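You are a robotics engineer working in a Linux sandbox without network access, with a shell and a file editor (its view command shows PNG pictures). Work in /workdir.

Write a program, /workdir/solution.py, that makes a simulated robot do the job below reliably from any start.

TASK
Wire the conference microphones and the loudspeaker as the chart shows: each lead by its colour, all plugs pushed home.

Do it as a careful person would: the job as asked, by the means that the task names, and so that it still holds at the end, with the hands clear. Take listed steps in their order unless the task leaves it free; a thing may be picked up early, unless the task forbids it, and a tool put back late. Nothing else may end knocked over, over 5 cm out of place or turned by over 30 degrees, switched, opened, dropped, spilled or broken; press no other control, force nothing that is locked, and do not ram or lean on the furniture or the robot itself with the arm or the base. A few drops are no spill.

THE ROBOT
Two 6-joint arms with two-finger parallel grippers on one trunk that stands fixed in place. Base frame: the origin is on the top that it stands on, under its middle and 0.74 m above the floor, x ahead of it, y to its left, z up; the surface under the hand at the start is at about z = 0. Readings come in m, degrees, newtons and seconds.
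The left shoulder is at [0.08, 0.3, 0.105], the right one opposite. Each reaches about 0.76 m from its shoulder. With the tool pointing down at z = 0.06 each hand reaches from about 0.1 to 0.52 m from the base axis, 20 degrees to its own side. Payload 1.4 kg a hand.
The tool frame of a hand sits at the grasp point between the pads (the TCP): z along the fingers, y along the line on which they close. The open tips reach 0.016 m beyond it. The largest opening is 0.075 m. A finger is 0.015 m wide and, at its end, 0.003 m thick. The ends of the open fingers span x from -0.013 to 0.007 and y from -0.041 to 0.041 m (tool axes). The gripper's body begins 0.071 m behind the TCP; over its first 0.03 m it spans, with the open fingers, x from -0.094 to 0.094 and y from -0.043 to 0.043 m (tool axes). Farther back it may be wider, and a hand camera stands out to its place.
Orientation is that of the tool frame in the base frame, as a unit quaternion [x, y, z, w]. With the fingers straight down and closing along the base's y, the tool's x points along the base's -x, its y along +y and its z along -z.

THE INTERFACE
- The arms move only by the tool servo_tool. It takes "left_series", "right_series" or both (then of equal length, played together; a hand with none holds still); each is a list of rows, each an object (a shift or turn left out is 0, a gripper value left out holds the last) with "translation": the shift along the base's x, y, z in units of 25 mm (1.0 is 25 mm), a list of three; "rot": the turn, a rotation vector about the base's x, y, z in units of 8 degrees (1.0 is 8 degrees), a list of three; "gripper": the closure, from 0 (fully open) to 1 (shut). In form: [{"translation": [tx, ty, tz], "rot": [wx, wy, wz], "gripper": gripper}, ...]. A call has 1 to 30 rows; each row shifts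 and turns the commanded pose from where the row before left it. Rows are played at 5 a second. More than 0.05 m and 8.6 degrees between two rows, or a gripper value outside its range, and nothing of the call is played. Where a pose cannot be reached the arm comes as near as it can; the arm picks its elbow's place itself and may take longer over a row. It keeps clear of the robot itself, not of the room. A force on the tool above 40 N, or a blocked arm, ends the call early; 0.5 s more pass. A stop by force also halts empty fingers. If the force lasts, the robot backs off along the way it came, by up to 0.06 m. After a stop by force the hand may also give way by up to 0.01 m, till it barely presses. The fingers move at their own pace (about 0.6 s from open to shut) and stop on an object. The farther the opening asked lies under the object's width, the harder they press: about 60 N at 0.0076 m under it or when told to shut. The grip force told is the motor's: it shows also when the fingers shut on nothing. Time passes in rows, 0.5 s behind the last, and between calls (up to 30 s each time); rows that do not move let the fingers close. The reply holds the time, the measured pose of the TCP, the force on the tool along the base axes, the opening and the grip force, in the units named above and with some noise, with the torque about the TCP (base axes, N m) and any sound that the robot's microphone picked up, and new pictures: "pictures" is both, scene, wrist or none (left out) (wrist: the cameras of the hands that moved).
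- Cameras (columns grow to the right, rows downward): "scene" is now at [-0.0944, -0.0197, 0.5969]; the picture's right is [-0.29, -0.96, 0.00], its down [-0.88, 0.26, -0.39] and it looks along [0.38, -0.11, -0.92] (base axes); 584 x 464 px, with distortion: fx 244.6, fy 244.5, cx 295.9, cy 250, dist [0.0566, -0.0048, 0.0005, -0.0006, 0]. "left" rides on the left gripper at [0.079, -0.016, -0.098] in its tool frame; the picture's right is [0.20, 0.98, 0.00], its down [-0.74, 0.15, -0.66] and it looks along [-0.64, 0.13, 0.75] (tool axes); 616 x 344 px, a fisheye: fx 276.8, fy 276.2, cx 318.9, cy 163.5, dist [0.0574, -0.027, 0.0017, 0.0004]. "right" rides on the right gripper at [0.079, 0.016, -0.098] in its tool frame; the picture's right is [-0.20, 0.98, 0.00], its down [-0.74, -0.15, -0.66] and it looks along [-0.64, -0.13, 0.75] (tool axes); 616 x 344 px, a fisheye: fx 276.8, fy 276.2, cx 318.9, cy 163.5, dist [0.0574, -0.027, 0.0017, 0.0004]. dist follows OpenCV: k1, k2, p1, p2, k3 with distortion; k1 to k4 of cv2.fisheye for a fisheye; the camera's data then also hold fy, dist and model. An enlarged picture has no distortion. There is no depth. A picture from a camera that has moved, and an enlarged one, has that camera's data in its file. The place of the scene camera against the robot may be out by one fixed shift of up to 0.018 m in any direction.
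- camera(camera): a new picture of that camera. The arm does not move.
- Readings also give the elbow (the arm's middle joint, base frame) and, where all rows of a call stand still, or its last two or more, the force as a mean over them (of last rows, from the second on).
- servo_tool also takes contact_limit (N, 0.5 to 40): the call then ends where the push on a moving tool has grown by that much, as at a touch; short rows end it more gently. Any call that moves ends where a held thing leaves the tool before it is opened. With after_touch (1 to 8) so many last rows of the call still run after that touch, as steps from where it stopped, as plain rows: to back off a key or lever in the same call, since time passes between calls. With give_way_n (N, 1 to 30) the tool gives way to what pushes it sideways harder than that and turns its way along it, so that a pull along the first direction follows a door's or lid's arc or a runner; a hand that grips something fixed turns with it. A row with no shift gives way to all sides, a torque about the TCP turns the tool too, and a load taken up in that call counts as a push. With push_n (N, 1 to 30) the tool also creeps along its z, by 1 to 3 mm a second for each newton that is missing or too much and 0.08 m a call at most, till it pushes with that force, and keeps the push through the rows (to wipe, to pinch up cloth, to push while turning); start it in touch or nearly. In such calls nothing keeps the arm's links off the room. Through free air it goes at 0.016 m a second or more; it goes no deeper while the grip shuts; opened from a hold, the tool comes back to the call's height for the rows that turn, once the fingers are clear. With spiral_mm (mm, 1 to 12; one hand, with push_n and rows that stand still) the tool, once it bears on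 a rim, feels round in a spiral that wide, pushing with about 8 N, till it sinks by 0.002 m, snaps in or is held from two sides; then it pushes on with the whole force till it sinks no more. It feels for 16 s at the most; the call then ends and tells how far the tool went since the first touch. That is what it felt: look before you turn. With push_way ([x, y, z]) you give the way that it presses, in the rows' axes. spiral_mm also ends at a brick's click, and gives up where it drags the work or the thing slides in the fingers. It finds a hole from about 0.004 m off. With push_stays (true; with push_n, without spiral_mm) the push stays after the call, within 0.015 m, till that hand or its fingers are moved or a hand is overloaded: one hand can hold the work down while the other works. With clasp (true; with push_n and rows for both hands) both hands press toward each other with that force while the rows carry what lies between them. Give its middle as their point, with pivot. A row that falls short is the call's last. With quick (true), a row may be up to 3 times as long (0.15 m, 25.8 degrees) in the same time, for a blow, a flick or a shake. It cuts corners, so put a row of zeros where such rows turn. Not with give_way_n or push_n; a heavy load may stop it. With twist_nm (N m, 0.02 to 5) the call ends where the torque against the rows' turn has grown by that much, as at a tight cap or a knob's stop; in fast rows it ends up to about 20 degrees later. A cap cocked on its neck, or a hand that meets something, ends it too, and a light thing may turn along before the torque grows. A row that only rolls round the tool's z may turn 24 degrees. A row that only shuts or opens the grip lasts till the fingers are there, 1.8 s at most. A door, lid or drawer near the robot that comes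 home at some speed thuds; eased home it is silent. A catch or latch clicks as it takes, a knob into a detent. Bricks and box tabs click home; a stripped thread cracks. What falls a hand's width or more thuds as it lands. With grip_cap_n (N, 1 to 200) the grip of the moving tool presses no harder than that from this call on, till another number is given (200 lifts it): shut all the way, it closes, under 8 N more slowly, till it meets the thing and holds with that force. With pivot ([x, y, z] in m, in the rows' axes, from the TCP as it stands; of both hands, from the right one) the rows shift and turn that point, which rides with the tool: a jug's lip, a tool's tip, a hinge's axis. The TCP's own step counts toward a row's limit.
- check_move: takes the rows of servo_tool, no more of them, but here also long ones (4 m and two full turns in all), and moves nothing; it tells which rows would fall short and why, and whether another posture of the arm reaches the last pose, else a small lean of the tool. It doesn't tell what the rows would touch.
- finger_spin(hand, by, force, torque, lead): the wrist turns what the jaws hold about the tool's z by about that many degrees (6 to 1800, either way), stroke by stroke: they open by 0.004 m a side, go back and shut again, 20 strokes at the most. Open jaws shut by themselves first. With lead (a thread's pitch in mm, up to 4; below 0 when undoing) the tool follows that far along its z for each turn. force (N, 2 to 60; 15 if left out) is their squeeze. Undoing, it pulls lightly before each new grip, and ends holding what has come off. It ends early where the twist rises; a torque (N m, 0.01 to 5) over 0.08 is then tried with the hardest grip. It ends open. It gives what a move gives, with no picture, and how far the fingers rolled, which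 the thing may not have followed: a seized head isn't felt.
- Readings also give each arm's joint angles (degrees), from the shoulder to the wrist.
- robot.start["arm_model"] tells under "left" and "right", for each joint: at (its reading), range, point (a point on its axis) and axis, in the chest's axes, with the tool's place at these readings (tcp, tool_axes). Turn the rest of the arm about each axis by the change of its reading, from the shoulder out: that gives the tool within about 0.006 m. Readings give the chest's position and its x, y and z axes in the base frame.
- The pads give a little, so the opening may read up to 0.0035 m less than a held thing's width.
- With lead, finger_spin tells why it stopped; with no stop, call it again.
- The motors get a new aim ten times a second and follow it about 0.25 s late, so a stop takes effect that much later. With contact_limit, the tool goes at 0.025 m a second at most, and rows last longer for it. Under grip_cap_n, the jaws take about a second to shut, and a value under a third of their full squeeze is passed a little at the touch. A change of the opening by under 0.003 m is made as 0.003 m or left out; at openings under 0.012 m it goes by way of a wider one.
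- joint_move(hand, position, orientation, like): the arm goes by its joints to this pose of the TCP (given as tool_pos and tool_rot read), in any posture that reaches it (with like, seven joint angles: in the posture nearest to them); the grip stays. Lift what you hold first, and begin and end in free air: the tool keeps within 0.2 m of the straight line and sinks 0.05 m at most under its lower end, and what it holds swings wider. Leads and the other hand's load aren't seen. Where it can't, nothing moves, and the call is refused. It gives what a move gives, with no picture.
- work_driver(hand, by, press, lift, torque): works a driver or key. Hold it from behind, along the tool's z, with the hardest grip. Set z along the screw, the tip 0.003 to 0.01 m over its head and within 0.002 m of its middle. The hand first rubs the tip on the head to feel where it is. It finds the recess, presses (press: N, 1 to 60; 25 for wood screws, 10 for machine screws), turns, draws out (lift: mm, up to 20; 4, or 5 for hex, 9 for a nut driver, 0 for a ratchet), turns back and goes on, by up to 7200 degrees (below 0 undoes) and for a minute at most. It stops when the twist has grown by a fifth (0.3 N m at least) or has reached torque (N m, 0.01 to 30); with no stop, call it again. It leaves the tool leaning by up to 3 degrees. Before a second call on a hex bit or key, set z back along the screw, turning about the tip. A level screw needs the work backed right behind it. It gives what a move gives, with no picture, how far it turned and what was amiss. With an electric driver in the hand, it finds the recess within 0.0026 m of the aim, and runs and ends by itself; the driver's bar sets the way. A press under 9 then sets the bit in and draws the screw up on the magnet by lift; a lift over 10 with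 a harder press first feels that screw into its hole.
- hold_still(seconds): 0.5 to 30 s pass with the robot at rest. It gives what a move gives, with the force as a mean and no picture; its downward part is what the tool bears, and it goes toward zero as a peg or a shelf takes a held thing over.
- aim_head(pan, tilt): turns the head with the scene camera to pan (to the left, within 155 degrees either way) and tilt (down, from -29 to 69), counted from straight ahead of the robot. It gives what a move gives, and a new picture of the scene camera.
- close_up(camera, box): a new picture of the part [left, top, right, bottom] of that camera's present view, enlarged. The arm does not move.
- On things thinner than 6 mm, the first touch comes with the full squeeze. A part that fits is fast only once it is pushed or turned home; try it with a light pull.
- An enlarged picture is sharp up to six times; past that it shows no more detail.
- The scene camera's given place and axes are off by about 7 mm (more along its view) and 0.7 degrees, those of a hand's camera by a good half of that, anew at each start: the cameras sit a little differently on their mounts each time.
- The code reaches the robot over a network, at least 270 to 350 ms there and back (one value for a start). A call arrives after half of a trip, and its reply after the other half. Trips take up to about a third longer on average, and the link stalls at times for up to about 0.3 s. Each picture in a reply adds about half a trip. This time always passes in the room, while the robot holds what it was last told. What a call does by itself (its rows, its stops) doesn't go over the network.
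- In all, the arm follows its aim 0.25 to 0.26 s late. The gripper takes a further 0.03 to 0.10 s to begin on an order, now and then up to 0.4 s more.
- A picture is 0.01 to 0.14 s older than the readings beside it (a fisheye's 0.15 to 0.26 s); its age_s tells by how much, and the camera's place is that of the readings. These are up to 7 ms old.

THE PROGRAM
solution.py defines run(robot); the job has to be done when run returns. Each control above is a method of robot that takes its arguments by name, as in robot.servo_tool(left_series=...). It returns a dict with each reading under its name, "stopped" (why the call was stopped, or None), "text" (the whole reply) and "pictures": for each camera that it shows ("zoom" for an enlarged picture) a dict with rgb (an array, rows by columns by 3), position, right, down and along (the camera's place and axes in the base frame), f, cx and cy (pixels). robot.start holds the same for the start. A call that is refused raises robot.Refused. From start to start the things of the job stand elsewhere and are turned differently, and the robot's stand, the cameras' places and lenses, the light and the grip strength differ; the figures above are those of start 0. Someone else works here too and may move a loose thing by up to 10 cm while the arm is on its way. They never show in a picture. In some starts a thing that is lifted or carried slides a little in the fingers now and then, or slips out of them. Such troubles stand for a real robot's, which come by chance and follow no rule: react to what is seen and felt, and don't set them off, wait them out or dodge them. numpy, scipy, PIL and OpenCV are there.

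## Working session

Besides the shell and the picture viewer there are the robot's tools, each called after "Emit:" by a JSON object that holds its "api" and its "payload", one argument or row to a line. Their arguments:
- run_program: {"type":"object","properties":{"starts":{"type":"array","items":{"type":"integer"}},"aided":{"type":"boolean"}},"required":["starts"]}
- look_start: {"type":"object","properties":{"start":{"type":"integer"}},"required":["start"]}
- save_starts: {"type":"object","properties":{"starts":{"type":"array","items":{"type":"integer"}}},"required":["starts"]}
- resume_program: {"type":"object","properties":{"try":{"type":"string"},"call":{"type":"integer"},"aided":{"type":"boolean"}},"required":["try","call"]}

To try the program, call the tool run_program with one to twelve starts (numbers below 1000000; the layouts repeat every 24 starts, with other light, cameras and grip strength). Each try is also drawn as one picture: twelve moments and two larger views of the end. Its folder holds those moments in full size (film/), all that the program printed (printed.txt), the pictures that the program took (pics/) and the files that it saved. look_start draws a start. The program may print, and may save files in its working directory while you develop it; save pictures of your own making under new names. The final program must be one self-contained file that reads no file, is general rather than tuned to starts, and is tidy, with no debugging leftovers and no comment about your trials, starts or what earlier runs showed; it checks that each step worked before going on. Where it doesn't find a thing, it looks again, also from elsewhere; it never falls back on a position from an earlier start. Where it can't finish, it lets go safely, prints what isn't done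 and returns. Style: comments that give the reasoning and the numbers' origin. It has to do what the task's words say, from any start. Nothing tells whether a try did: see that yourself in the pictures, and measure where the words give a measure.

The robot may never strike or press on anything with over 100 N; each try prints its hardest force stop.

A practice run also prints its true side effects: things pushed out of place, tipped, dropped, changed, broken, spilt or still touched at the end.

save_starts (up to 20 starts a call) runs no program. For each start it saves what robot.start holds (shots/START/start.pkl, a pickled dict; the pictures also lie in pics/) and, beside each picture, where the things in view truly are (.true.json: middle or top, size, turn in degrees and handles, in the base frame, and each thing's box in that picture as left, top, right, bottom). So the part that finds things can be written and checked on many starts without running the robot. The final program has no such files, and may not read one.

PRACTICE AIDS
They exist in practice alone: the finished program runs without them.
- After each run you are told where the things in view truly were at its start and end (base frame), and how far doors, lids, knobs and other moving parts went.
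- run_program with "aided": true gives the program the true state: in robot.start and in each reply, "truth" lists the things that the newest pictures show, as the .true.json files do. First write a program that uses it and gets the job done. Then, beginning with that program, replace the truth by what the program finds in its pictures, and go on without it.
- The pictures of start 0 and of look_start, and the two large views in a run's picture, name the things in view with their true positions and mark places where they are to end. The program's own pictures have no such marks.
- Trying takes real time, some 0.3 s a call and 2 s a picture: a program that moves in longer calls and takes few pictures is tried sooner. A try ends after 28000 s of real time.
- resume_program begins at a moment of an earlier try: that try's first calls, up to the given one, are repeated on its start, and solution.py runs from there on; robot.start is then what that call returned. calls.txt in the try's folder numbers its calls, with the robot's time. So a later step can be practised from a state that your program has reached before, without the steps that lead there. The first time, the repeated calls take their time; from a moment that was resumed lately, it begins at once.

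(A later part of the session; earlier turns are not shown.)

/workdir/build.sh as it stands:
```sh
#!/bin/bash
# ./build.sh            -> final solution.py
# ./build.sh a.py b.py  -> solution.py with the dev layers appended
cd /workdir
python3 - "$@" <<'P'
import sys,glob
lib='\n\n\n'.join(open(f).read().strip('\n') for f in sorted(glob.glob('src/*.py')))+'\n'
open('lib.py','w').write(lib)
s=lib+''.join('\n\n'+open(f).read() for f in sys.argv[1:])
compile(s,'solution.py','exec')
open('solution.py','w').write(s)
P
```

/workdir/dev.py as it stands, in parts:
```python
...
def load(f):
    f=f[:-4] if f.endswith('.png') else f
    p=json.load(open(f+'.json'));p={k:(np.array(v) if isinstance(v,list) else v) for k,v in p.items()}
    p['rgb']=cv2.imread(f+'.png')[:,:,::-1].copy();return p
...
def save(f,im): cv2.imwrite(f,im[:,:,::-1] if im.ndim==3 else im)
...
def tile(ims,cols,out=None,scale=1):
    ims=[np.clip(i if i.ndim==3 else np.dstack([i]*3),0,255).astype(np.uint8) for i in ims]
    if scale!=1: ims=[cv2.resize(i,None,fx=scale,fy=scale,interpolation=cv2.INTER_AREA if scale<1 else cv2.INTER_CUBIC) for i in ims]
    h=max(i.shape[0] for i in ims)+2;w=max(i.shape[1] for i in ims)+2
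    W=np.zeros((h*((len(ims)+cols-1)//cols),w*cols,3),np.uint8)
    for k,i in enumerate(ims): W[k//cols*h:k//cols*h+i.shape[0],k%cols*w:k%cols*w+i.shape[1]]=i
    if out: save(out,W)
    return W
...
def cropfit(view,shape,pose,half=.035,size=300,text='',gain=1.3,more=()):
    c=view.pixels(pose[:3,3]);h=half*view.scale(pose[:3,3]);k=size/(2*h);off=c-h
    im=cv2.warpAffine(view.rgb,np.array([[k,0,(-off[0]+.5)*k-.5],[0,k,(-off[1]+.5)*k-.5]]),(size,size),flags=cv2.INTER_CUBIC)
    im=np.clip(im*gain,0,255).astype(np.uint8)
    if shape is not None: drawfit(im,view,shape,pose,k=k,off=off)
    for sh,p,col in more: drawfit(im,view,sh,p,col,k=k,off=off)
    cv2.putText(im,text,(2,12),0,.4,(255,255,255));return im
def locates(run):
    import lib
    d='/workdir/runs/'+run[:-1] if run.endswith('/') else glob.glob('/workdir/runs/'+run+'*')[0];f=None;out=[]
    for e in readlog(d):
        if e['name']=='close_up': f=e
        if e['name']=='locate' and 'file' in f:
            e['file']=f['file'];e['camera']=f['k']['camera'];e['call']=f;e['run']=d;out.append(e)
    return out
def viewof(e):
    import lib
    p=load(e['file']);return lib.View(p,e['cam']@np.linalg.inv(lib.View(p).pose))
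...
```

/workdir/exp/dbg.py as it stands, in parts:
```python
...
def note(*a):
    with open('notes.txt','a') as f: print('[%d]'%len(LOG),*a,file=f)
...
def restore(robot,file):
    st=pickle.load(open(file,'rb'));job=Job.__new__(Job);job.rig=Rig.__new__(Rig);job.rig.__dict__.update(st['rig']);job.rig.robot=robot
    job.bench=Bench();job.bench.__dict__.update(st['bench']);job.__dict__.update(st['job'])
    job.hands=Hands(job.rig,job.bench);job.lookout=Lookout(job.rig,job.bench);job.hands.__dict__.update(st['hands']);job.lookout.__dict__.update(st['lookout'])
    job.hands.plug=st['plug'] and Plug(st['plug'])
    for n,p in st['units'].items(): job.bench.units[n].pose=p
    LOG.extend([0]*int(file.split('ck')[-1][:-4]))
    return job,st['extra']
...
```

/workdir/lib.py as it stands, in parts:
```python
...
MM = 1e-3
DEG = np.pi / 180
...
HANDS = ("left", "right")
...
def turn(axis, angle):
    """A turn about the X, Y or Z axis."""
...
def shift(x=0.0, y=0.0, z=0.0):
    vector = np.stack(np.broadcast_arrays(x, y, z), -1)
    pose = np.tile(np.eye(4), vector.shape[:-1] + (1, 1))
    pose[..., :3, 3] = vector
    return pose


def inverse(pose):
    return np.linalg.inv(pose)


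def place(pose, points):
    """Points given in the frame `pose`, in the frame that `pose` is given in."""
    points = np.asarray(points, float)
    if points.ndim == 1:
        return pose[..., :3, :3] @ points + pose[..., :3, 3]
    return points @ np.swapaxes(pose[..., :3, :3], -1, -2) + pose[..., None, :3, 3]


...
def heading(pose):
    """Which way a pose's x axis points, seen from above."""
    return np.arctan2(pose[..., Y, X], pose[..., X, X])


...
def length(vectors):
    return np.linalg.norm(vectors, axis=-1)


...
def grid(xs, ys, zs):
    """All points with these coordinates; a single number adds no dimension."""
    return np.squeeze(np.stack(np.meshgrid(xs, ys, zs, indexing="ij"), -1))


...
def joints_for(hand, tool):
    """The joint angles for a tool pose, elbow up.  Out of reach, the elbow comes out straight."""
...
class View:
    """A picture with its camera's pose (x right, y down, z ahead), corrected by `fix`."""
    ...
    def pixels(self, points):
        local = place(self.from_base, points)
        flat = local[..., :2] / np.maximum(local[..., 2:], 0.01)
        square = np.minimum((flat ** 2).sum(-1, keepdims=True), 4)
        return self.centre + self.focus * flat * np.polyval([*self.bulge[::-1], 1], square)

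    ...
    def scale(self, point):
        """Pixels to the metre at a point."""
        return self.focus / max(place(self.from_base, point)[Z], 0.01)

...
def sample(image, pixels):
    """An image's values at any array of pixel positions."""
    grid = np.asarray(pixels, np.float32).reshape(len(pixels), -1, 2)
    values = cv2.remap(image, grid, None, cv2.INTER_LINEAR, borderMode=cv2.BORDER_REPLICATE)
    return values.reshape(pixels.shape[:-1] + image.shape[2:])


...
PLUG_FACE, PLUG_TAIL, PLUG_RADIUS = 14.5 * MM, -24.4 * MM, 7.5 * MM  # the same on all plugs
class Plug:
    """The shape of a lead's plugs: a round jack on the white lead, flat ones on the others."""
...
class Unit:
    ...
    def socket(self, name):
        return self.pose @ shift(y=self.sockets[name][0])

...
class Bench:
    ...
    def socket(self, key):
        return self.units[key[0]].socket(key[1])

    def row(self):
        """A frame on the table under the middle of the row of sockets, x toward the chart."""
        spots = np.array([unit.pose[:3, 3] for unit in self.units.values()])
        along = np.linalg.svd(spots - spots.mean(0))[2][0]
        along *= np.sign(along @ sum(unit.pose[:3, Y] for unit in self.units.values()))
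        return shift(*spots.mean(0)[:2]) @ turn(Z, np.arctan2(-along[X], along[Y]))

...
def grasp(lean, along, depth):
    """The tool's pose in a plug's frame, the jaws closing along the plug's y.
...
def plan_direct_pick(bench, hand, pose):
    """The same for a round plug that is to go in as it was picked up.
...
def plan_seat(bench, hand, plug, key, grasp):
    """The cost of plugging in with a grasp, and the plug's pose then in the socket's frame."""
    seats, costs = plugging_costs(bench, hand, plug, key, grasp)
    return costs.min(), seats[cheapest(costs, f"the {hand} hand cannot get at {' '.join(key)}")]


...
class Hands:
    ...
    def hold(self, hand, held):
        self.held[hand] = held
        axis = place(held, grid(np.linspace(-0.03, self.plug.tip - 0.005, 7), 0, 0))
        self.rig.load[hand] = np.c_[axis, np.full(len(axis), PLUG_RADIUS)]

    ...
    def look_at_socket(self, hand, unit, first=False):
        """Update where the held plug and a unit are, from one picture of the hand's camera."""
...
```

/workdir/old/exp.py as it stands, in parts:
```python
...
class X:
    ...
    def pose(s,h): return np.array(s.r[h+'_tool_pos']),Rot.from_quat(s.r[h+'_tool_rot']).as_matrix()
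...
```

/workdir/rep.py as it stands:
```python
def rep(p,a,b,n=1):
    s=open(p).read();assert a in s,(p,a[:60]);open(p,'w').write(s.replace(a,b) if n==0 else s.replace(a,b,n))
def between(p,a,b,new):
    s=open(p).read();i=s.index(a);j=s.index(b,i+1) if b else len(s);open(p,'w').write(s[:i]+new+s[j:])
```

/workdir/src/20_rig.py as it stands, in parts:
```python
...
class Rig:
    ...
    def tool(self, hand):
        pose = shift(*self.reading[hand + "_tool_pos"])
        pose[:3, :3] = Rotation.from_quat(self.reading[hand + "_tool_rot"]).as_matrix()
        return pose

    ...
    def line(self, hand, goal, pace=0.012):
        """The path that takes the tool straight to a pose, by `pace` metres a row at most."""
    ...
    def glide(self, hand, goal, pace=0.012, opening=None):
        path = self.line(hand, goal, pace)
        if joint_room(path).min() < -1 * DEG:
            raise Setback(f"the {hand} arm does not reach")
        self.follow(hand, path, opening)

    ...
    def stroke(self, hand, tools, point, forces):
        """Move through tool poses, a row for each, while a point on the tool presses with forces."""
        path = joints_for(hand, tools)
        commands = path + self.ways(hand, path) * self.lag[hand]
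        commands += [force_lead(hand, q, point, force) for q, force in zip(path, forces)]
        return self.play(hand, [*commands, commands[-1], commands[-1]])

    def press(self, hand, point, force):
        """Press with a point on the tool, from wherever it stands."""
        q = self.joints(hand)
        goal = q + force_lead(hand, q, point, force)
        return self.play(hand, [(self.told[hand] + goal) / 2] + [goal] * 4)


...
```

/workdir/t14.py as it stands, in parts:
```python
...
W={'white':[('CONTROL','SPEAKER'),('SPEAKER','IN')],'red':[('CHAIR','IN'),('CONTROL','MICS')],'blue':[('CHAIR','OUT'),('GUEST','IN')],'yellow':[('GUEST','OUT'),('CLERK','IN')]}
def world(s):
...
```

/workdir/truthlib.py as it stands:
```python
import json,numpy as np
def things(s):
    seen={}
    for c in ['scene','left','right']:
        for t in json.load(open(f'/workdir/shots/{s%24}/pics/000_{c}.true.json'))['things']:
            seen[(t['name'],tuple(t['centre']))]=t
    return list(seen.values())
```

```bash
cd /workdir && cat > exp/e16.py <<'E'
def readlog(d):
    out=[]
    with open(d+'/log.pkl','rb') as f:
        while True:
            try: out.append(pickle.load(f))
            except EOFError: return out
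def trials(self,hand,key,cases):
    rig,plug=self.rig,self.plug
    unit=replace(self.bench.units[key[0]]);nose=plug.tip-PLUG_FACE
    _, seat = plan_seat(self.bench, hand, plug, key, inverse(self.held[hand]))
    def tool_at(x,y,z,tilt):
        return unit.socket(key[1])@shift(x*MM,y*MM,z*MM)@turn(Y,tilt*DEG)@shift(z=nose)@seat@inverse(self.held[hand])
    def tip(): return place(inverse(unit.socket(key[1]))@rig.tool(hand)@self.held[hand],[plug.tip,0,0])/MM
    def ax(): return (inverse(unit.pose)@rig.tool(hand)@self.held[hand])[:2,0]/DEG
    def go(keys,dx,dy):
        keys=np.array(keys,float)
        x,z,t,fx,fz=[np.interp(np.arange(keys[-1,0])+1,keys[:,0],c) for c in keys.T[1:]]
        r=rig.stroke(hand,tool_at(x+dx,dy,z,t),self.tip(hand),fx[:,None]*unit.pose[:3,0]-fz[:,None]*unit.pose[:3,2])
        self.look_at_socket(hand,unit);return '%s %s %s'%(tip(),ax(),r.get(hand+'_mean force'))
    self.look_at_socket(hand,unit,first=True)
    for mode,tilt,F,dx,dy in cases:
        x0={'f':-4,'b':3.5}[mode]
        for k in range(3):
            rig.glide(hand,tool_at(dx+x0,dy,5,tilt),.008);self.look_at_socket(hand,unit)
            if length(tip()[:2]-[dx+x0,dy])<1.5: break
        t0=tip()
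        if mode=='f':
            a=go([(0,-4,t0[2],tilt,0,0),(4,-4,0,tilt,0,0),(6,-4,-1,tilt,F-1,F),(20,7,-2,tilt,F-1,F)],dx,dy)
            b=go([(0,7,-2,tilt,0,F),(6,3,-8,0,0,F+2)],dx,dy)
        else:
            a=go([(0,3.5,t0[2],tilt,0,0),(4,3.5,0,tilt,0,0),(6,3.5,-1.5,tilt,0,F),(16,-4,-3,tilt,0,F)],dx,dy)
            b=go([(0,-4,-3,tilt,0,F),(8,-1,-8,0,0,F+2)],dx,dy)
        note('CASE',(mode,tilt,F,dx,dy),t0,'->',a,'->',b)
        rig.press(hand,self.tip(hand),np.zeros(3))
        for k in range(3):
            rig.glide(hand,shift(z=.014)@rig.tool(hand),.004);self.look_at_socket(hand,unit)
            if tip()[2]>1: break
OFF=((0,0),(-3,0),(3,0),(0,2),(0,-2))
CASES=[('f',0,1,0,0),('f',0,3,0,0),('f',6,2,0,0)]+[('b',t,F,dx,dy) for t,F in ((-8,3),(0,3),(-5,4)) for dx,dy in OFF]
def run(robot):
    d='/workdir/runs/026_start5'
    job,x=restore(robot,d+'/ck87.pkl');L=readlog(d);rig=job.rig
    rig.reading=robot.start
    rig.told=[e for e in L if e['n']==142 and 'told' in e][0]['told']
    rig.lag['left']=[e for e in L if e['n']<=142 and e['name']=='follow' and e['hand']=='left'][-1]['lag']
    e=[e for e in L if e['n']==138 and e['name']=='locate' and e['shape']=='red'][0]
    r=[e for e in L if e['n']==138 and 'told' in e][0]['r']
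    T=shift(*r['left_tool_pos']);T[:3,:3]=Rotation.from_quat(r['left_tool_rot']).as_matrix()
    job.hands.hold('left',inverse(T)@e['pose'])
    trials(job.hands,'left',('CONTROL','MICS'),CASES)
E
./build.sh exp/dbg.py exp/e16.py; sed -n 140,144p runs/026_start5/calls.txt | cut -c1-120
```

```text
140 281.6 s servo_tool
141 284.0 s servo_tool
142 284.3 s close_up
143 291.5 s servo_tool
144 291.8 s close_up
```

Emit:
{"api": "resume_program", "payload": {
  "try": "026_start5",
  "call": 142
}}

```text
start 5: the program ran to its end; ended at 615 s after 181 calls; force stops 0; side effects: conf red a is still touched; picture: runs/027_start5/film.png
truly, at the start (base frame, m): white lead middle [0.224, 0.293, 0.003]; white plug middle [0.32, 0.313, 0.008], turned -100.0 degrees; white plug middle [0.308, 0.242, 0.008], turned -99.0 degrees; red lead middle [0.249, 0.106, 0.003]; red plug middle [0.344, 0.125, 0.008], turned -100.0 degrees; red plug middle [0.331, 0.054, 0.008], turned -100.0 degrees; blue lead middle [0.204, -0.133, 0.005]; blue plug middle [0.278, -0.071, 0.008], turned -73.0 degrees; blue plug middle [0.3, -0.141, 0.008], turned -73.0 degrees; yellow lead middle [0.247, -0.227, 0.003]; yellow plug middle [0.344, -0.23, 0.008], turned -114.0 degrees; yellow plug middle [0.314, -0.296, 0.008], turned -114.0 degrees; loudspeaker middle [0.484, 0.304, 0.076], turned -94.0 degrees; clerk microphone middle [0.456, -0.344, 0.115], turned -91.0 degrees; control unit middle [0.463, 0.13, 0.021], turned -90.0 degrees; guest microphone middle [0.463, -0.2, 0.115], turned -90.0 degrees
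truly, at the end (base frame, m): white lead middle [0.224, 0.293, 0.003]; white plug middle [0.32, 0.313, 0.008], turned -100.0 degrees; white plug middle [0.308, 0.242, 0.008], turned -99.0 degrees; red lead middle [0.46, 0.035, 0.142]; red plug middle [0.438, 0.071, 0.081], turned -180.0 degrees; red plug middle [0.431, -0.021, 0.055], turned 178.0 degrees; blue lead middle [0.204, -0.133, 0.005]; blue plug middle [0.278, -0.071, 0.008], turned -73.0 degrees; blue plug middle [0.3, -0.141, 0.008], turned -73.0 degrees; yellow lead middle [0.247, -0.227, 0.003]; yellow plug middle [0.344, -0.23, 0.008], turned -114.0 degrees; yellow plug middle [0.314, -0.296, 0.008], turned -114.0 degrees; control unit middle [0.463, 0.13, 0.021], turned -90.0 degrees; chair microphone middle [0.459, -0.056, 0.115], turned -92.0 degrees; wiring chart middle [0.65, -0.036, 0.133], turned -90.0 degrees; loudspeaker middle [0.484, 0.304, 0.076], turned -94.0 degrees
```

```bash
cd /workdir; grep -E "CASE|EXTRA" runs/027_start5/notes.txt | tr -s ' '
```

```text
[94] CASE ('f', 0, 1, 0, 0) [-4.1 0.3 3.9] -> [-1.7 0. -2.2] [-1.3 0.5] [-8.07, 4.13, 0.87] -> [-1.7 0. -3.7] [-0.2 0. ] [2.81, -2.75, 5.31]
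[103] CASE ('f', 0, 3, 0, 0) [-3.4 -0.7 5.6] -> [-1.7 -0. -3.1] [-1.1 0.8] [-9.88, 4.04, 3.22] -> [-1.7 -0. -4.2] [-0.2 -0. ] [3.09, -2.5, 7.17]
[112] CASE ('f', 6, 2, 0, 0) [-4.3 -0.5 3.8] -> [-1.9 0. -2.2] [-7.4 0.4] [-8.58, 3.88, 1.0] -> [-1.7 -0. -3.9] [-0.6 -0.6] [2.78, -2.53, 6.58]
[121] CASE ('b', -8, 3, 0, 0) [ 3.6 -0.7 5.8] -> [ 2.4 -0.6 -0.5] [ 9.1 -0.2] [5.72, -3.42, 2.29] -> [ 1.6 -0.6 -0. ] [1.3 0.3] [-5.63, 3.64, 5.81]
[134] CASE ('b', -8, 3, -3, 0) [-1.6 -1. 2.9] -> [-1.8 -0. -2.3] [ 8.6 -0.3] [6.24, -3.65, 1.96] -> [-1.7 -0. -4. ] [0.5 0.4] [-4.58, 3.47, 3.67]
[145] CASE ('b', -8, 3, 3, 0) [7.5 0. 4.2] -> [5.2 1.1 0. ] [ 9.1 -0.2] [5.45, -3.37, 2.58] -> [4.4 0.9 0.1] [1.2 0.2] [-5.5, 3.63, 5.71]
[158] CASE ('b', -8, 3, 0, 2) [3. 2.1 2.9] -> [ 0.6 1. -0.9] [ 9.1 -0.5] [5.43, -3.36, 2.07] -> [-1.6 -0. -4. ] [ 0.5 -0.3] [-5.41, 3.1, 4.12]
[167] CASE ('b', -8, 3, 0, -2) [ 4.2 -1.2 5. ] -> [ 2.2 -1. -0.6] [ 9.3 -0.2] [5.99, -3.28, 2.91] -> [ 0.8 -1. -0. ] [0.8 0.4] [-5.86, 4.11, 5.63]
[176] CASE ('b', 0, 3, 0, 0) [3.1 0.5 3.2] -> [ 4.1 -0.2 0.1] [ 1.6 -0.5] [6.27, -3.24, 3.54] -> [ 4. -0.2 0.1] [ 1.6 -0.4] [-2.45, -0.1, 11.42]
[187] CASE ('b', 0, 3, -3, 0) [ 1. -0.3 3.7] -> [ 0.3 0.2 -0.1] [ 1.5 -0.3] [5.98, -3.62, 3.24] -> [ 0.2 0.2 -0.2] [ 1.5 -0.1] [-2.22, -1.01, 11.73]
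[196] CASE ('b', 0, 3, 3, 0) [ 6.2 -0.4 5.2] -> [5.3 0.3 0.2] [ 1.2 -0.4] [5.97, -3.64, 3.74] -> [5.2 0.2 0.2] [ 1.3 -0.3] [-3.5, 1.26, 10.24]
[205] CASE ('b', 0, 3, 0, 2) [4.5 1.6 4.2] -> [ 2.7 2.9 -0. ] [ 1.3 -0.2] [5.96, -2.84, 3.53] -> [ 2.7 2.8 -0. ] [ 1.3 -0.1] [-1.98, -0.37, 11.49]
[214] CASE ('b', 0, 3, 0, -2) [ 3.1 -1.5 6. ] -> [ 3.6 -1.9 0.1] [ 1.5 -0.3] [5.87, -3.25, 3.44] -> [ 3.6 -1.9 0.1] [ 1.5 -0.2] [-2.15, -0.13, 11.09]
[225] CASE ('b', -5, 4, 0, 0) [4.5 0.6 6.4] -> [ 2.6 0.6 -0.3] [6.1 0. ] [5.94, -3.06, 3.11] -> [ 2.5 0.6 -0. ] [1.3 0.4] [-5.42, 3.42, 6.62]
[236] CASE ('b', -5, 4, -3, 0) [1. 0.3 3.4] -> [-1.9 -0. -2.1] [ 5.7 -0.2] [6.58, -3.07, 2.68] -> [-1.8 -0. -6.9] [0.5 0.4] [-3.83, 2.91, 3.81]
[245] CASE ('b', -5, 4, 3, 0) [ 7.2 -0.5 8.1] -> [5.6 0.3 0.1] [ 6.2 -0.3] [6.34, -3.17, 3.3] -> [5.4 0.3 0.2] [1.4 0.1] [-5.43, 3.43, 6.75]
[256] CASE ('b', -5, 4, 0, 2) [4. 2.5 5.3] -> [ 2.1 2. -0.4] [6. 0.] [6.21, -3.32, 2.85] -> [ 2. 1.9 -0. ] [0.8 0.3] [-5.65, 3.37, 6.44]
[265] CASE ('b', -5, 4, 0, -2) [ 3. -2.9 7.5] -> [ 2.3 -2. -0.4] [ 6.3 -0.5] [6.13, -3.39, 3.28] -> [ 2. -2. -0.] [1.4 0.4] [-5.62, 3.59, 7.09]
```

```bash
cd /workdir && python3 - <<'E'
from rep import *
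p='exp/e16.py'
rep(p,"a=go([(0,3.5,t0[2],tilt,0,0),(4,3.5,0,tilt,0,0),(6,3.5,-1.5,tilt,0,F),(16,-4,-3,tilt,0,F)],dx,dy)","a=go([(0,3.5,t0[2],tilt,0,0),(4,3.5,0,tilt,0,0),(6,3.5,-1,tilt,-1,F),(20,-8,-2,tilt,-F,F)],dx,dy)")
rep(p,"b=go([(0,-4,-3,tilt,0,F),(8,-1,-8,0,0,F+2)],dx,dy)","b=go([(0,-8,-2,tilt,-F,F),(8,-2,-6,0,0,F+2)],dx,dy)")
between(p,"OFF=","def run","OFF=((-1.7,0),(-4,0),(1.3,0),(-1.7,2),(-1.7,-2))\nCASES=[('b',t,F,dx,dy) for t,F in ((-5,3),(0,3)) for dx,dy in OFF]\n")
E
./build.sh exp/dbg.py exp/e16.py
```

```text
(no output)
```

Emit:
{"api": "resume_program", "payload": {
  "try": "026_start5",
  "call": 142
}}

```text
start 5: the program ran to its end; ended at 476 s after 103 calls; force stops 0; side effects: conf red a is still touched; picture: runs/028_start5/film.png
truly, at the start (base frame, m): white lead middle [0.224, 0.293, 0.003]; white plug middle [0.32, 0.313, 0.008], turned -100.0 degrees; white plug middle [0.308, 0.242, 0.008], turned -99.0 degrees; red lead middle [0.249, 0.106, 0.003]; red plug middle [0.344, 0.125, 0.008], turned -100.0 degrees; red plug middle [0.331, 0.054, 0.008], turned -100.0 degrees; blue lead middle [0.204, -0.133, 0.005]; blue plug middle [0.278, -0.071, 0.008], turned -73.0 degrees; blue plug middle [0.3, -0.141, 0.008], turned -73.0 degrees; yellow lead middle [0.247, -0.227, 0.003]; yellow plug middle [0.344, -0.23, 0.008], turned -114.0 degrees; yellow plug middle [0.314, -0.296, 0.008], turned -114.0 degrees; loudspeaker middle [0.484, 0.304, 0.076], turned -94.0 degrees; clerk microphone middle [0.456, -0.344, 0.115], turned -91.0 degrees; control unit middle [0.463, 0.13, 0.021], turned -90.0 degrees; guest microphone middle [0.463, -0.2, 0.115], turned -90.0 degrees
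truly, at the end (base frame, m): white lead middle [0.224, 0.293, 0.003]; white plug middle [0.32, 0.313, 0.008], turned -100.0 degrees; white plug middle [0.308, 0.242, 0.008], turned -99.0 degrees; red lead middle [0.459, 0.036, 0.142]; red plug middle [0.434, 0.073, 0.082], turned 180.0 degrees; red plug middle [0.431, -0.021, 0.055], turned 178.0 degrees; blue lead middle [0.204, -0.133, 0.005]; blue plug middle [0.278, -0.071, 0.008], turned -73.0 degrees; blue plug middle [0.3, -0.141, 0.008], turned -73.0 degrees; yellow lead middle [0.247, -0.227, 0.003]; yellow plug middle [0.344, -0.23, 0.008], turned -114.0 degrees; yellow plug middle [0.314, -0.296, 0.008], turned -114.0 degrees; control unit middle [0.463, 0.13, 0.021], turned -90.0 degrees; chair microphone middle [0.459, -0.056, 0.115], turned -92.0 degrees; wiring chart middle [0.65, -0.036, 0.133], turned -90.0 degrees; loudspeaker middle [0.484, 0.304, 0.076], turned -94.0 degrees
```

```bash
cd /workdir; grep -E "CASE|EXTRA" runs/028_start5/notes.txt | tr -s ' '
```

```text
[94] CASE ('b', -5, 3, -1.7, 0) [1.3 0.4 3.7] -> [-1.9 0. -2. ] [ 6.6 -0.3] [9.99, -3.5, 0.88] -> [-2. 0. -3.7] [0.8 0.5] [-4.29, 3.15, 3.14]
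[105] CASE ('b', -5, 3, -4, 0) [ 0.4 -0.7 5. ] -> [-1.8 -0. -2.6] [ 6.8 -0.8] [10.34, -3.18, 0.49] -> [-2. 0. -3.5] [1.2 0.3] [-4.07, 3.04, 3.18]
[116] CASE ('b', -5, 3, 1.3, 0) [5.3 0.7 5.1] -> [-2.2 -0. -1.5] [ 6. -0.3] [8.64, -2.84, 1.87] -> [-2. 0. -3.8] [0.3 0.4] [-5.27, 3.16, 3.54]
[127] CASE ('b', -5, 3, -1.7, 2) [1.7 1.9 5.3] -> [-2.2 0. -1.4] [ 6.4 -1. ] [8.47, -2.27, 0.67] -> [-2. 0. -3.6] [ 0.5 -0.1] [-4.39, 3.06, 3.07]
[140] CASE ('b', -5, 3, -1.7, -2) [ 2.9 -1.9 5.2] -> [-2. -0. -2.2] [ 6.5 -0.5] [9.95, -2.7, 0.46] -> [-2.1 -0. -3.7] [0.5 0.6] [-3.99, 3.55, 3.49]
[149] CASE ('b', 0, 3, -1.7, 0) [3.2 0.3 4.8] -> [-2.4 0. -1.4] [ 1.6 -0.6] [8.86, -2.52, 0.72] -> [-2. -0. -3.8] [ 0.4 -0. ] [-4.81, 3.35, 3.57]
[158] CASE ('b', 0, 3, -4, 0) [-0.1 0.7 6.7] -> [-2.4 -0. -1.5] [ 2. -0.8] [9.81, -2.82, 0.7] -> [-2.1 -0. -3.8] [1.1 0.1] [-4.69, 3.4, 3.2]
[169] CASE ('b', 0, 3, 1.3, 0) [ 6.1 -0.3 5.8] -> [-2.5 0. -1.3] [ 0.9 -0.4] [8.38, -3.5, 2.75] -> [-2. -0. -6.6] [-0.1 0.5] [-5.42, 3.17, 3.57]
[178] CASE ('b', 0, 3, -1.7, 2) [1.1 3. 5. ] -> [-2.6 1.5 -1. ] [ 1.3 -0.5] [9.35, -3.72, 1.82] -> [-1.9 -0. -4.1] [ 0.4 -0. ] [-5.43, 4.01, 3.3]
[187] CASE ('b', 0, 3, -1.7, -2) [ 1.3 -2.4 3.9] -> [-2.3 -0. -1.7] [ 1.2 -0.3] [10.05, -3.77, 1.61] -> [-2.1 -0. -3.9] [0.6 0.5] [-5.36, 4.22, 3.74]
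```

```bash
cd /workdir && cat > t19.py <<'E'
from t14 import *
for s in (0,1,2,3,4,5,6,7,8,9,10,11,12,16,20,23):
    try: b,PL=world(s)
    except Exception as e: print(s,e);continue
    if any(u.pose is None for u in b.units.values()): continue
    pl=Plug('white');out=[]
    for P in PL['white']:
        o='%s h%.0f:'%(np.round(P[:2,3]*100),heading(P)/DEG)
        for h in HANDS:
            try:
                c,g=plan_direct_pick(b,h,P);o+=' %s %.1f'%(h[0],c)
            except Setback: pass
        out.append(o)
    for key in W['white']:
        for lean in (142,38):
          for h in HANDS:
            try: c,seat=plan_seat(b,h,pl,key,grasp(lean*DEG,0,3*MM));out.append('%s/%d/%s %.1f'%(key[0][:3],lean,h[0],c))
            except Setback: pass
    print(s,' | '.join(out))
E
python3 t19.py; grep -E "CONNECT|pick|pass_to|SETBACK|take" runs/026_start{0,4}/notes.txt | cut -c1-140
```

```text
0 [34. 23.] h-12: | [33. 16.] h-12: | CON/142/l 0.0 | CON/142/r 0.5 | CON/38/l 2.0 | SPE/142/l 0.0 | SPE/38/l 3.5
1 [28. 31.] h-2: | [28. 23.] h-2: | CON/142/l 0.0 | CON/142/r 1.1 | CON/38/l 2.8 | SPE/142/l 0.0 | SPE/38/l 4.5
2 [26. 24.] h28: l 0.1 | [30. 18.] h28: l 0.0 | CON/142/l 0.0 | CON/142/r 1.1 | CON/38/l 2.1 | SPE/142/l 0.0 | SPE/38/l 3.9
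3 [28. 22.] h3: | [28. 15.] h3: r 1.7 | CON/142/l 0.0 | CON/142/r 0.5 | CON/38/l 2.0 | SPE/142/l 0.0 | SPE/38/l 3.1
4 [30. 22.] h13: | [32. 15.] h10: | CON/142/l 0.0 | CON/142/r 1.1 | CON/38/l 2.8 | SPE/142/l 0.0 | SPE/38/l 4.2
5 [32. 31.] h-10: | [31. 24.] h-9: | CON/142/l 0.0 | CON/142/r 1.1 | CON/38/l 2.8 | SPE/142/l 0.0 | SPE/38/l 3.9
6 [33. 34.] h-21: | [30. 27.] h-21: | CON/142/l 0.0 | CON/142/r 1.1 | CON/38/l 2.8 | SPE/142/l 0.0 | SPE/38/l 4.0
7 [25. 24.] h15: l 0.9 | [26. 16.] h7: l 0.7 r 3.5 | CON/142/l 0.0 | CON/142/r 1.1 | CON/38/l 2.8 | SPE/142/l 0.0 | SPE/38/l 3.8
8 [30. 29.] h-3: | [29. 22.] h-3: | CON/142/l 0.0 | CON/142/r 1.1 | CON/38/l 2.8 | SPE/142/l 0.0 | SPE/38/l 2.8
9 [34. 35.] h8: | [35. 28.] h8: | CON/142/l 0.0 | CON/142/r 1.1 | CON/38/l 2.8 | SPE/142/l 0.0 | SPE/38/l 3.5
10 [30. 31.] h-30: | [27. 25.] h-30: | CON/142/l 0.0 | CON/142/r 3.2 | CON/38/l 2.5 | SPE/142/l 0.0 | SPE/38/l 3.5
11 [31. 29.] h-20: | [29. 22.] h-20: | CON/142/l 0.0 | CON/142/r 1.0 | CON/38/l 2.0 | SPE/142/l 0.0 | SPE/38/l 2.5
12 [33. 35.] h12: | [34. 28.] h12: | CON/142/l 0.0 | CON/142/r 1.1 | CON/38/l 2.8 | SPE/142/l 0.0 | SPE/38/l 4.3
16 [27. 24.] h1: | [27. 16.] h1: r 1.5 | CON/142/l 0.0 | CON/142/r 1.1 | CON/38/l 2.8 | SPE/142/l 0.0 | SPE/38/l 3.6
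20 [55. 40.] h-55: l 0.1 | [49. 36.] h-55: l 0.2 | CON/142/l 0.0 | CON/38/l 3.0 | SPE/142/l 1.3
23 [54. 37.] h-75: | [47. 35.] h-75: l 0.5 | CON/142/l 0.0 | CON/38/l 3.0 | SPE/142/l 1.0
runs/026_start0/notes.txt:[22] CONNECT ('CONTROL', 'SPEAKER') t=29
runs/026_start0/notes.txt:[23] pick left t=29
runs/026_start0/notes.txt:[40] take left body 13.1 [ 0.4  0.7 14.7] pitch -160
runs/026_start0/notes.txt:[41] pass_to right nose t=66
runs/026_start0/notes.txt:[44] SETBACK the right camera does not show the white plug
runs/026_start0/notes.txt:[52] CONNECT ('CONTROL', 'SPEAKER') t=100
runs/026_start0/notes.txt:[53] pick left t=100
runs/026_start0/notes.txt:[62] take left body 12.7 [-3.8 -0.4 13.8] pitch -160
runs/026_start0/notes.txt:[63] pass_to right nose t=119
runs/026_start0/notes.txt:[68] SETBACK the right camera does not show the white plug
runs/026_start4/notes.txt:[22] CONNECT ('CONTROL', 'SPEAKER') t=29
runs/026_start4/notes.txt:[23] pick left t=29
runs/026_start4/notes.txt:[30] take left body 13.4 [-1.9  0.8 14.4] pitch -160
runs/026_start4/notes.txt:[31] pass_to right nose t=58
runs/026_start4/notes.txt:[36] SETBACK the right camera does not show the white plug
runs/026_start4/notes.txt:[44] CONNECT ('CONTROL', 'SPEAKER') t=93
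runs/026_start4/notes.txt:[45] pick left t=93
runs/026_start4/notes.txt:[52] take left body 13.4 [-0.6  1.2 14.4] pitch -160
runs/026_start4/notes.txt:[53] pass_to right nose t=113
runs/026_start4/notes.txt:[58] SETBACK the right camera does not show the white plug
```

```bash
cd /workdir && cat > t20.py <<'E'
from t14 import *
np.set_printoptions(precision=2)
for s in (2,0):
    b,PL=world(s)
    for P in PL['white']:
        g=turn(X,np.pi)@grasp(142*DEG,0,3*MM)
        print(joints_for('left',P@g)/DEG)
        try:
            c,g=plan_direct_pick(b,'left',P);print((P@g)[:3],joints_for('left',P@g)/DEG)
        except Setback: pass
st=pickle.load(open('shots/0/start.pkl','rb'));print([ (j['at'],j['range']) for j in st['arm_model']['left']['joints']] if 'joints' in st['arm_model']['left'] else st['arm_model']['left'])
E
python3 t20.py
```

```text
[-60.88 -13.96 158.73  34.36  37.99 -91.42]
[[ 0.7   0.47  0.54  0.25]
 [ 0.37 -0.88  0.29  0.24]
 [ 0.62  0.   -0.79  0.02]] [-60.88 -13.96 158.73  34.36  37.99 -91.42]
[-60.77   3.06 143.98  32.    37.99 -91.56]
[[ 0.7   0.47  0.54  0.29]
 [ 0.37 -0.88  0.29  0.17]
 [ 0.62  0.   -0.79  0.02]] [-60.77   3.06 143.98  32.    37.99 -91.56]
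[ -16.36  -25.17  169.44   -2.19    2.68 -176.56]
[ -41.79  -16.57  164.29   -1.85   17.81 -155.71]
{'at': [0.53, 24.86, 0.0, 75.74, 79.21, 89.01, 0.99], 'range': [[-148.0, 173.0], [-88.0, 118.0], [0.0, 0.0], [2.0, 175.0], [-88.0, 88.0], [2.0, 178.0], [-118.0, 118.0]], 'point': [[0.06, 0.3, -0.0409], [0.08, 0.2998, 0.0], [0.08, 0.2998, 0.0], [0.191, 0.2988, 0.2396], [0.4428, 0.2964, 0.2535], [0.4826, 0.2961, 0.1796], [0.4432, 0.2959, 0.1442]], 'axis': [[0.0, 0.0, -1.0], [0.0092, 1.0, 0.0], [0.0, 0.0, 0.0], [0.0092, 1.0, 0.0], [0.0092, 1.0, 0.0], [1.0, -0.0092, 0.0033], [-0.0031, 0.0172, 0.9998]], 'slides': [False, False, False, False, False, False, False], 'tcp': [0.3996, 0.2932, 0.0131], 'tool_axes': [[-1.0, -0.008, -0.003], [-0.0079, 0.9998, -0.0173], [0.0031, -0.0172, -0.9998]]}
```

View /workdir/runs/005_start1/pics/002_zoom.png

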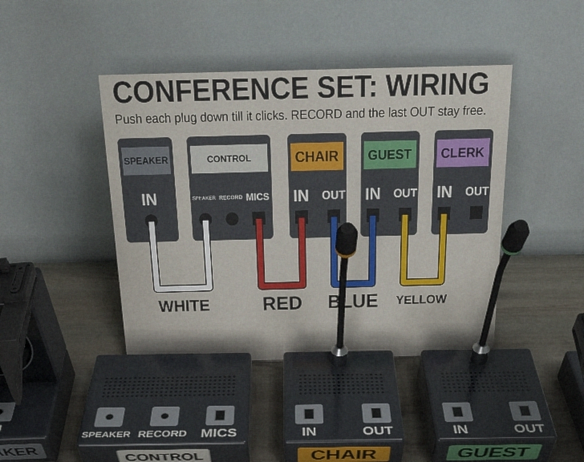

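```bash
cd /workdir && ls runs | tr '\n' ' '; python3 - <<'E'
from t14 import *
for s in range(24):
    T=things(s);c=[t for t in T if 'chart' in t['name']]
    try:
        b,PL=world(s);R=b.row()
        print(s,[(place(inverse(R),t['centre'])*1e3,round(t['yaw']+90-heading(R)/DEG),t.get('size')) for t in c],np.array([place(inverse(R),u.pose[:3,3])[1] for u in b.units.values()])*1e3)
    except Exception as e: print(s,'-')
E
```

```text
002_start1 005_start1 006_start1 007_start1 008_start1 009_start1 009_start2 010_start1 011_start20 012_start0 012_start11 012_start15 012_start17 012_start22 012_start23 012_start3 012_start7 013_start14 013_start22 013_start23 013_start8 014_start3 015_start3 016_start3 017_start3 018_start3 019_start3 020_start3 021_start3 022_start3 023_start3 024_start3 025_start3 026_start0 026_start1 026_start10 026_start2 026_start20 026_start23 026_start3 026_start4 026_start5 026_start6 026_start7 026_start9 027_start5 028_start5 0 [] [ 327.2  162.9  -11.7 -160.4 -318. ]
1 [] [ 335.2  165.1  -13.1 -164.9 -322.4]
2 [] [ 335.5  169.   -14.2 -170.3 -320. ]
3 [] [ 328.9  161.7  -16.  -167.4 -307.2]
4 [] [ 335.2  159.7  -16.5 -166.6 -311.7]
5 [] [ 337.6  160.9  -17.1 -168.9 -312.5]
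6 [] [ 339.1  159.5  -14.4 -162.5 -321.7]
7 [] [ 325.9  163.7  -13.4 -164.4 -311.8]
8 [] [ 325.9  164.2  -14.  -165.8 -310.3]
9 [] [ 335.6  164.5  -13.7 -165.5 -321. ]
10 [] [ 336.7  161.6  -16.6 -168.4 -313.3]
11 [] [ 333.6  162.4  -14.8 -165.7 -315.5]
12 [] [ 339.5  163.1  -15.  -166.8 -320.8]
13 [] [ 325.5  158.3  -13.3 -159.4 -311.1]
14 [] [ 339.2  160.2  -15.6 -165.3 -318.6]
15 [] [ 327.5  169.1  -13.3 -168.8 -314.5]
16 [] [ 339.6  162.9  -15.2 -166.9 -320.4]
17 -
18 [] [ 334.4  162.9  -15.3 -167.1 -315.1]
19 [] [ 342.7  164.2  -14.8 -167.4 -324.7]
20 [] [ 326.4  161.6  -16.9 -166.1 -305. ]
21 [] [ 333.9  161.9  -16.2 -167.9 -311.7]
22 [] [ 330.4  169.9  -11.6 -166.1 -322.6]
23 [] [ 336.8  159.1  -17.9 -167.5 -310.5]
```

```bash
cd /workdir && cat > t21.py <<'E'
from t14 import *
v=View(load('runs/005_start1/pics/002_zoom.png'))
# sheet corners -> plane
b,PL=world(1);R=b.row()
px=np.array([(98.5,75),(513,64),(490.5,352),(126,353)])
def res(p):
    F=R@shift(p[0],p[1],0)@turn(Z,p[2])@turn(Y,p[3])
    P=np.array([(0,p[4],p[5]),(0,-p[4],p[5]),(0,-p[4],p[6]),(0,p[4],p[7])])
    return np.r_[(v.pixels(place(F,P))-px).ravel(),(p[0]-.125)*1e3]
p=least_squares(res,[.11,0,0,.5,.21,.3,.02,.02]).x;print(p*[1e3,1e3,57.3,57.3,1e3,1e3,1e3,1e3])
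F=R@shift(p[0],p[1],0)@turn(Z,p[2])@turn(Y,p[3])
im=sample(v.rgb,v.pixels(place(F,grid(0,np.arange(220,-220,-1/3)*MM,np.arange(300,0,-1/3)*MM)))).transpose(1,0,2).astype(np.uint8).copy()
for y in range(-200,201,50): cv2.putText(im,str(y),((220-y)*3,890),0,.5,(255,0,0));cv2.line(im,((220-y)*3,860),((220-y)*3,900),(255,0,0))
for z in range(0,300,50): cv2.putText(im,str(z),(0,(300-z)*3),0,.5,(255,0,0));cv2.line(im,(0,(300-z)*3),(30,(300-z)*3),(255,0,0))
save('v/a.png',im)
E
python3 t21.py
```

```text
[125.   14.8   3.6  28.7 210.1 312.8  11.8  25.2]
```

View /workdir/v/a.png

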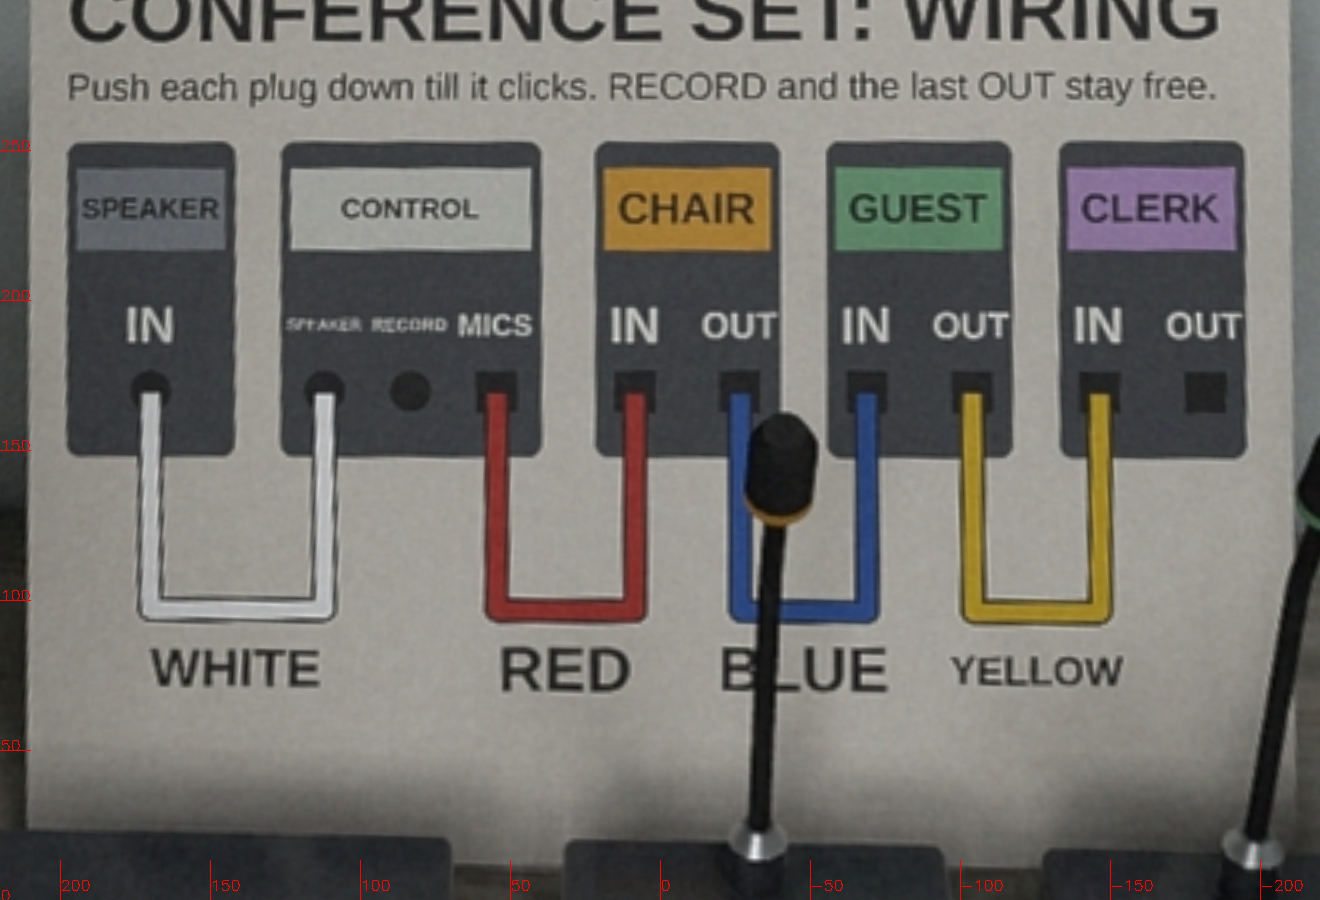

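```bash
cd /workdir && cat > t22.py <<'E'
from dev import *
from lib import *
ims=[]
for s in (1,2,5,7,9,10):
    L=[e for e in locates('026_start%d/'%s) if e['camera']=='scene' and e['n']>60]
    n=L[0]['n'];e=max([e for e in L if e['n']==n],key=lambda e:e['support'])
    v=viewof(e);P=e['pose']
    print(s,n,e['support'],P[:3,3]*1e3,v.size,v.scale(P[:3,3]))
    ims.append(cropfit(v,None,shift(.03,0,.05)@P,.13,500,str(s),gain=1.5))
tile(ims,3,'v/a.png')
E
python3 t22.py
```

```text
1 85 0.9297301397406804 [389.6 202.9   7.4] [584 462] 1007.3813323197013
2 76 0.7333265624720641 [ 359.6 -117.5    7.8] [584 462] 1022.6145847344509
5 88 0.8433059468952837 [378.7  48.3   7.6] [584 462] 1018.4031580795223
7 78 0.8978118520368429 [ 417.9 -334.6    7.4] [584 462] 994.528733601683
9 81 0.7626904927588847 [383.7  44.6   7.5] [584 462] 1002.0046218748256
10 87 0.917371864516425 [382.2 -95.2   7.3] [584 462] 1004.8188246593978
```

View /workdir/v/a.png

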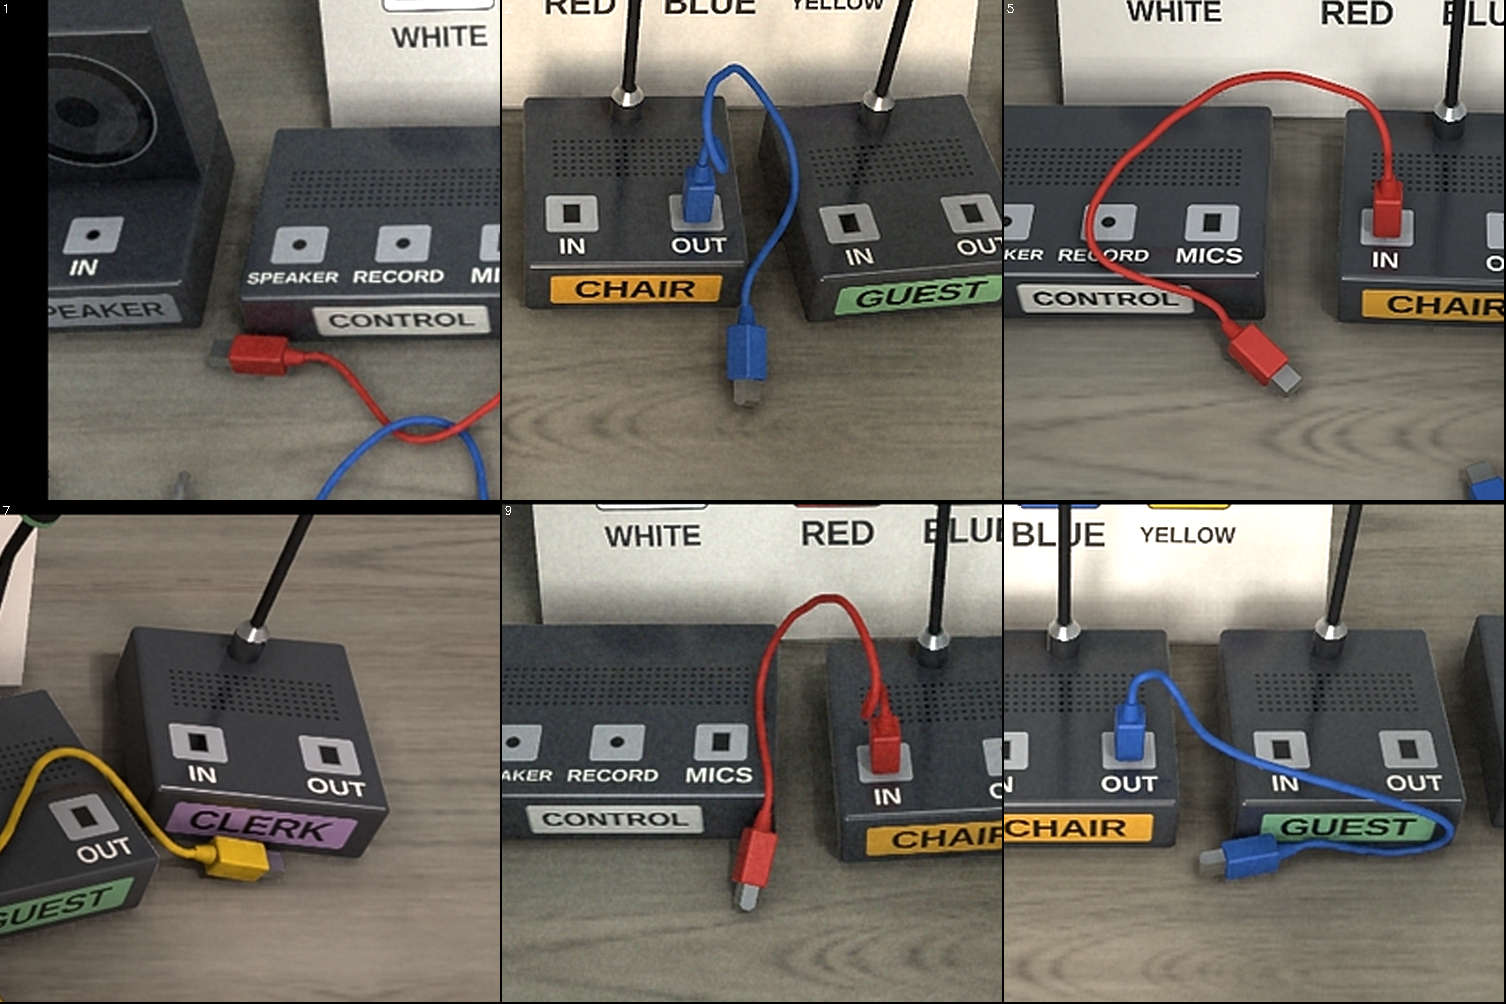

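```bash
cd /workdir && cat > t23.py <<'E'
from dev import *
from lib import *
from truthlib import things
for s in range(24):
    T=things(s);print(s,[(t['name'][:4],round(t['centre'][2]*1e3)) for t in T if ('lead' in t['name'] and t['centre'][2]>.0035) or ('plug' in t['name'] and t['centre'][2]>.0085)],end='; ')
ims=[]
for s in (1,2,3,5,6,7,9,10,20):
    e=[e for e in locates('026_start%d/'%s) if e['camera']=='scene'][0]
    im=np.clip(viewof(e).rgb*1.3,0,255).astype(np.uint8)[130:].copy();cv2.putText(im,str(s),(2,15),0,.6,(255,255,255));ims.append(im)
tile(ims,3,'v/a.png',.85)
E
python3 t23.py
```

```text
0 []; 1 [('red ', 6), ('blue', 5)]; 2 [('whit', 4), ('red ', 5)]; 3 []; 4 []; 5 [('blue', 5)]; 6 []; 7 [('whit', 4), ('red ', 5), ('blue', 4)]; 8 [('yell', 4)]; 9 []; 10 []; 11 [('blue', 5)]; 12 []; 13 []; 14 []; 15 [('red ', 5)]; 16 [('blue', 4), ('yell', 4)]; 17 []; 18 [('blue', 7)]; 19 [('red ', 4), ('blue', 6)]; 20 []; 21 []; 22 [('whit', 4)]; 23 []; 
```

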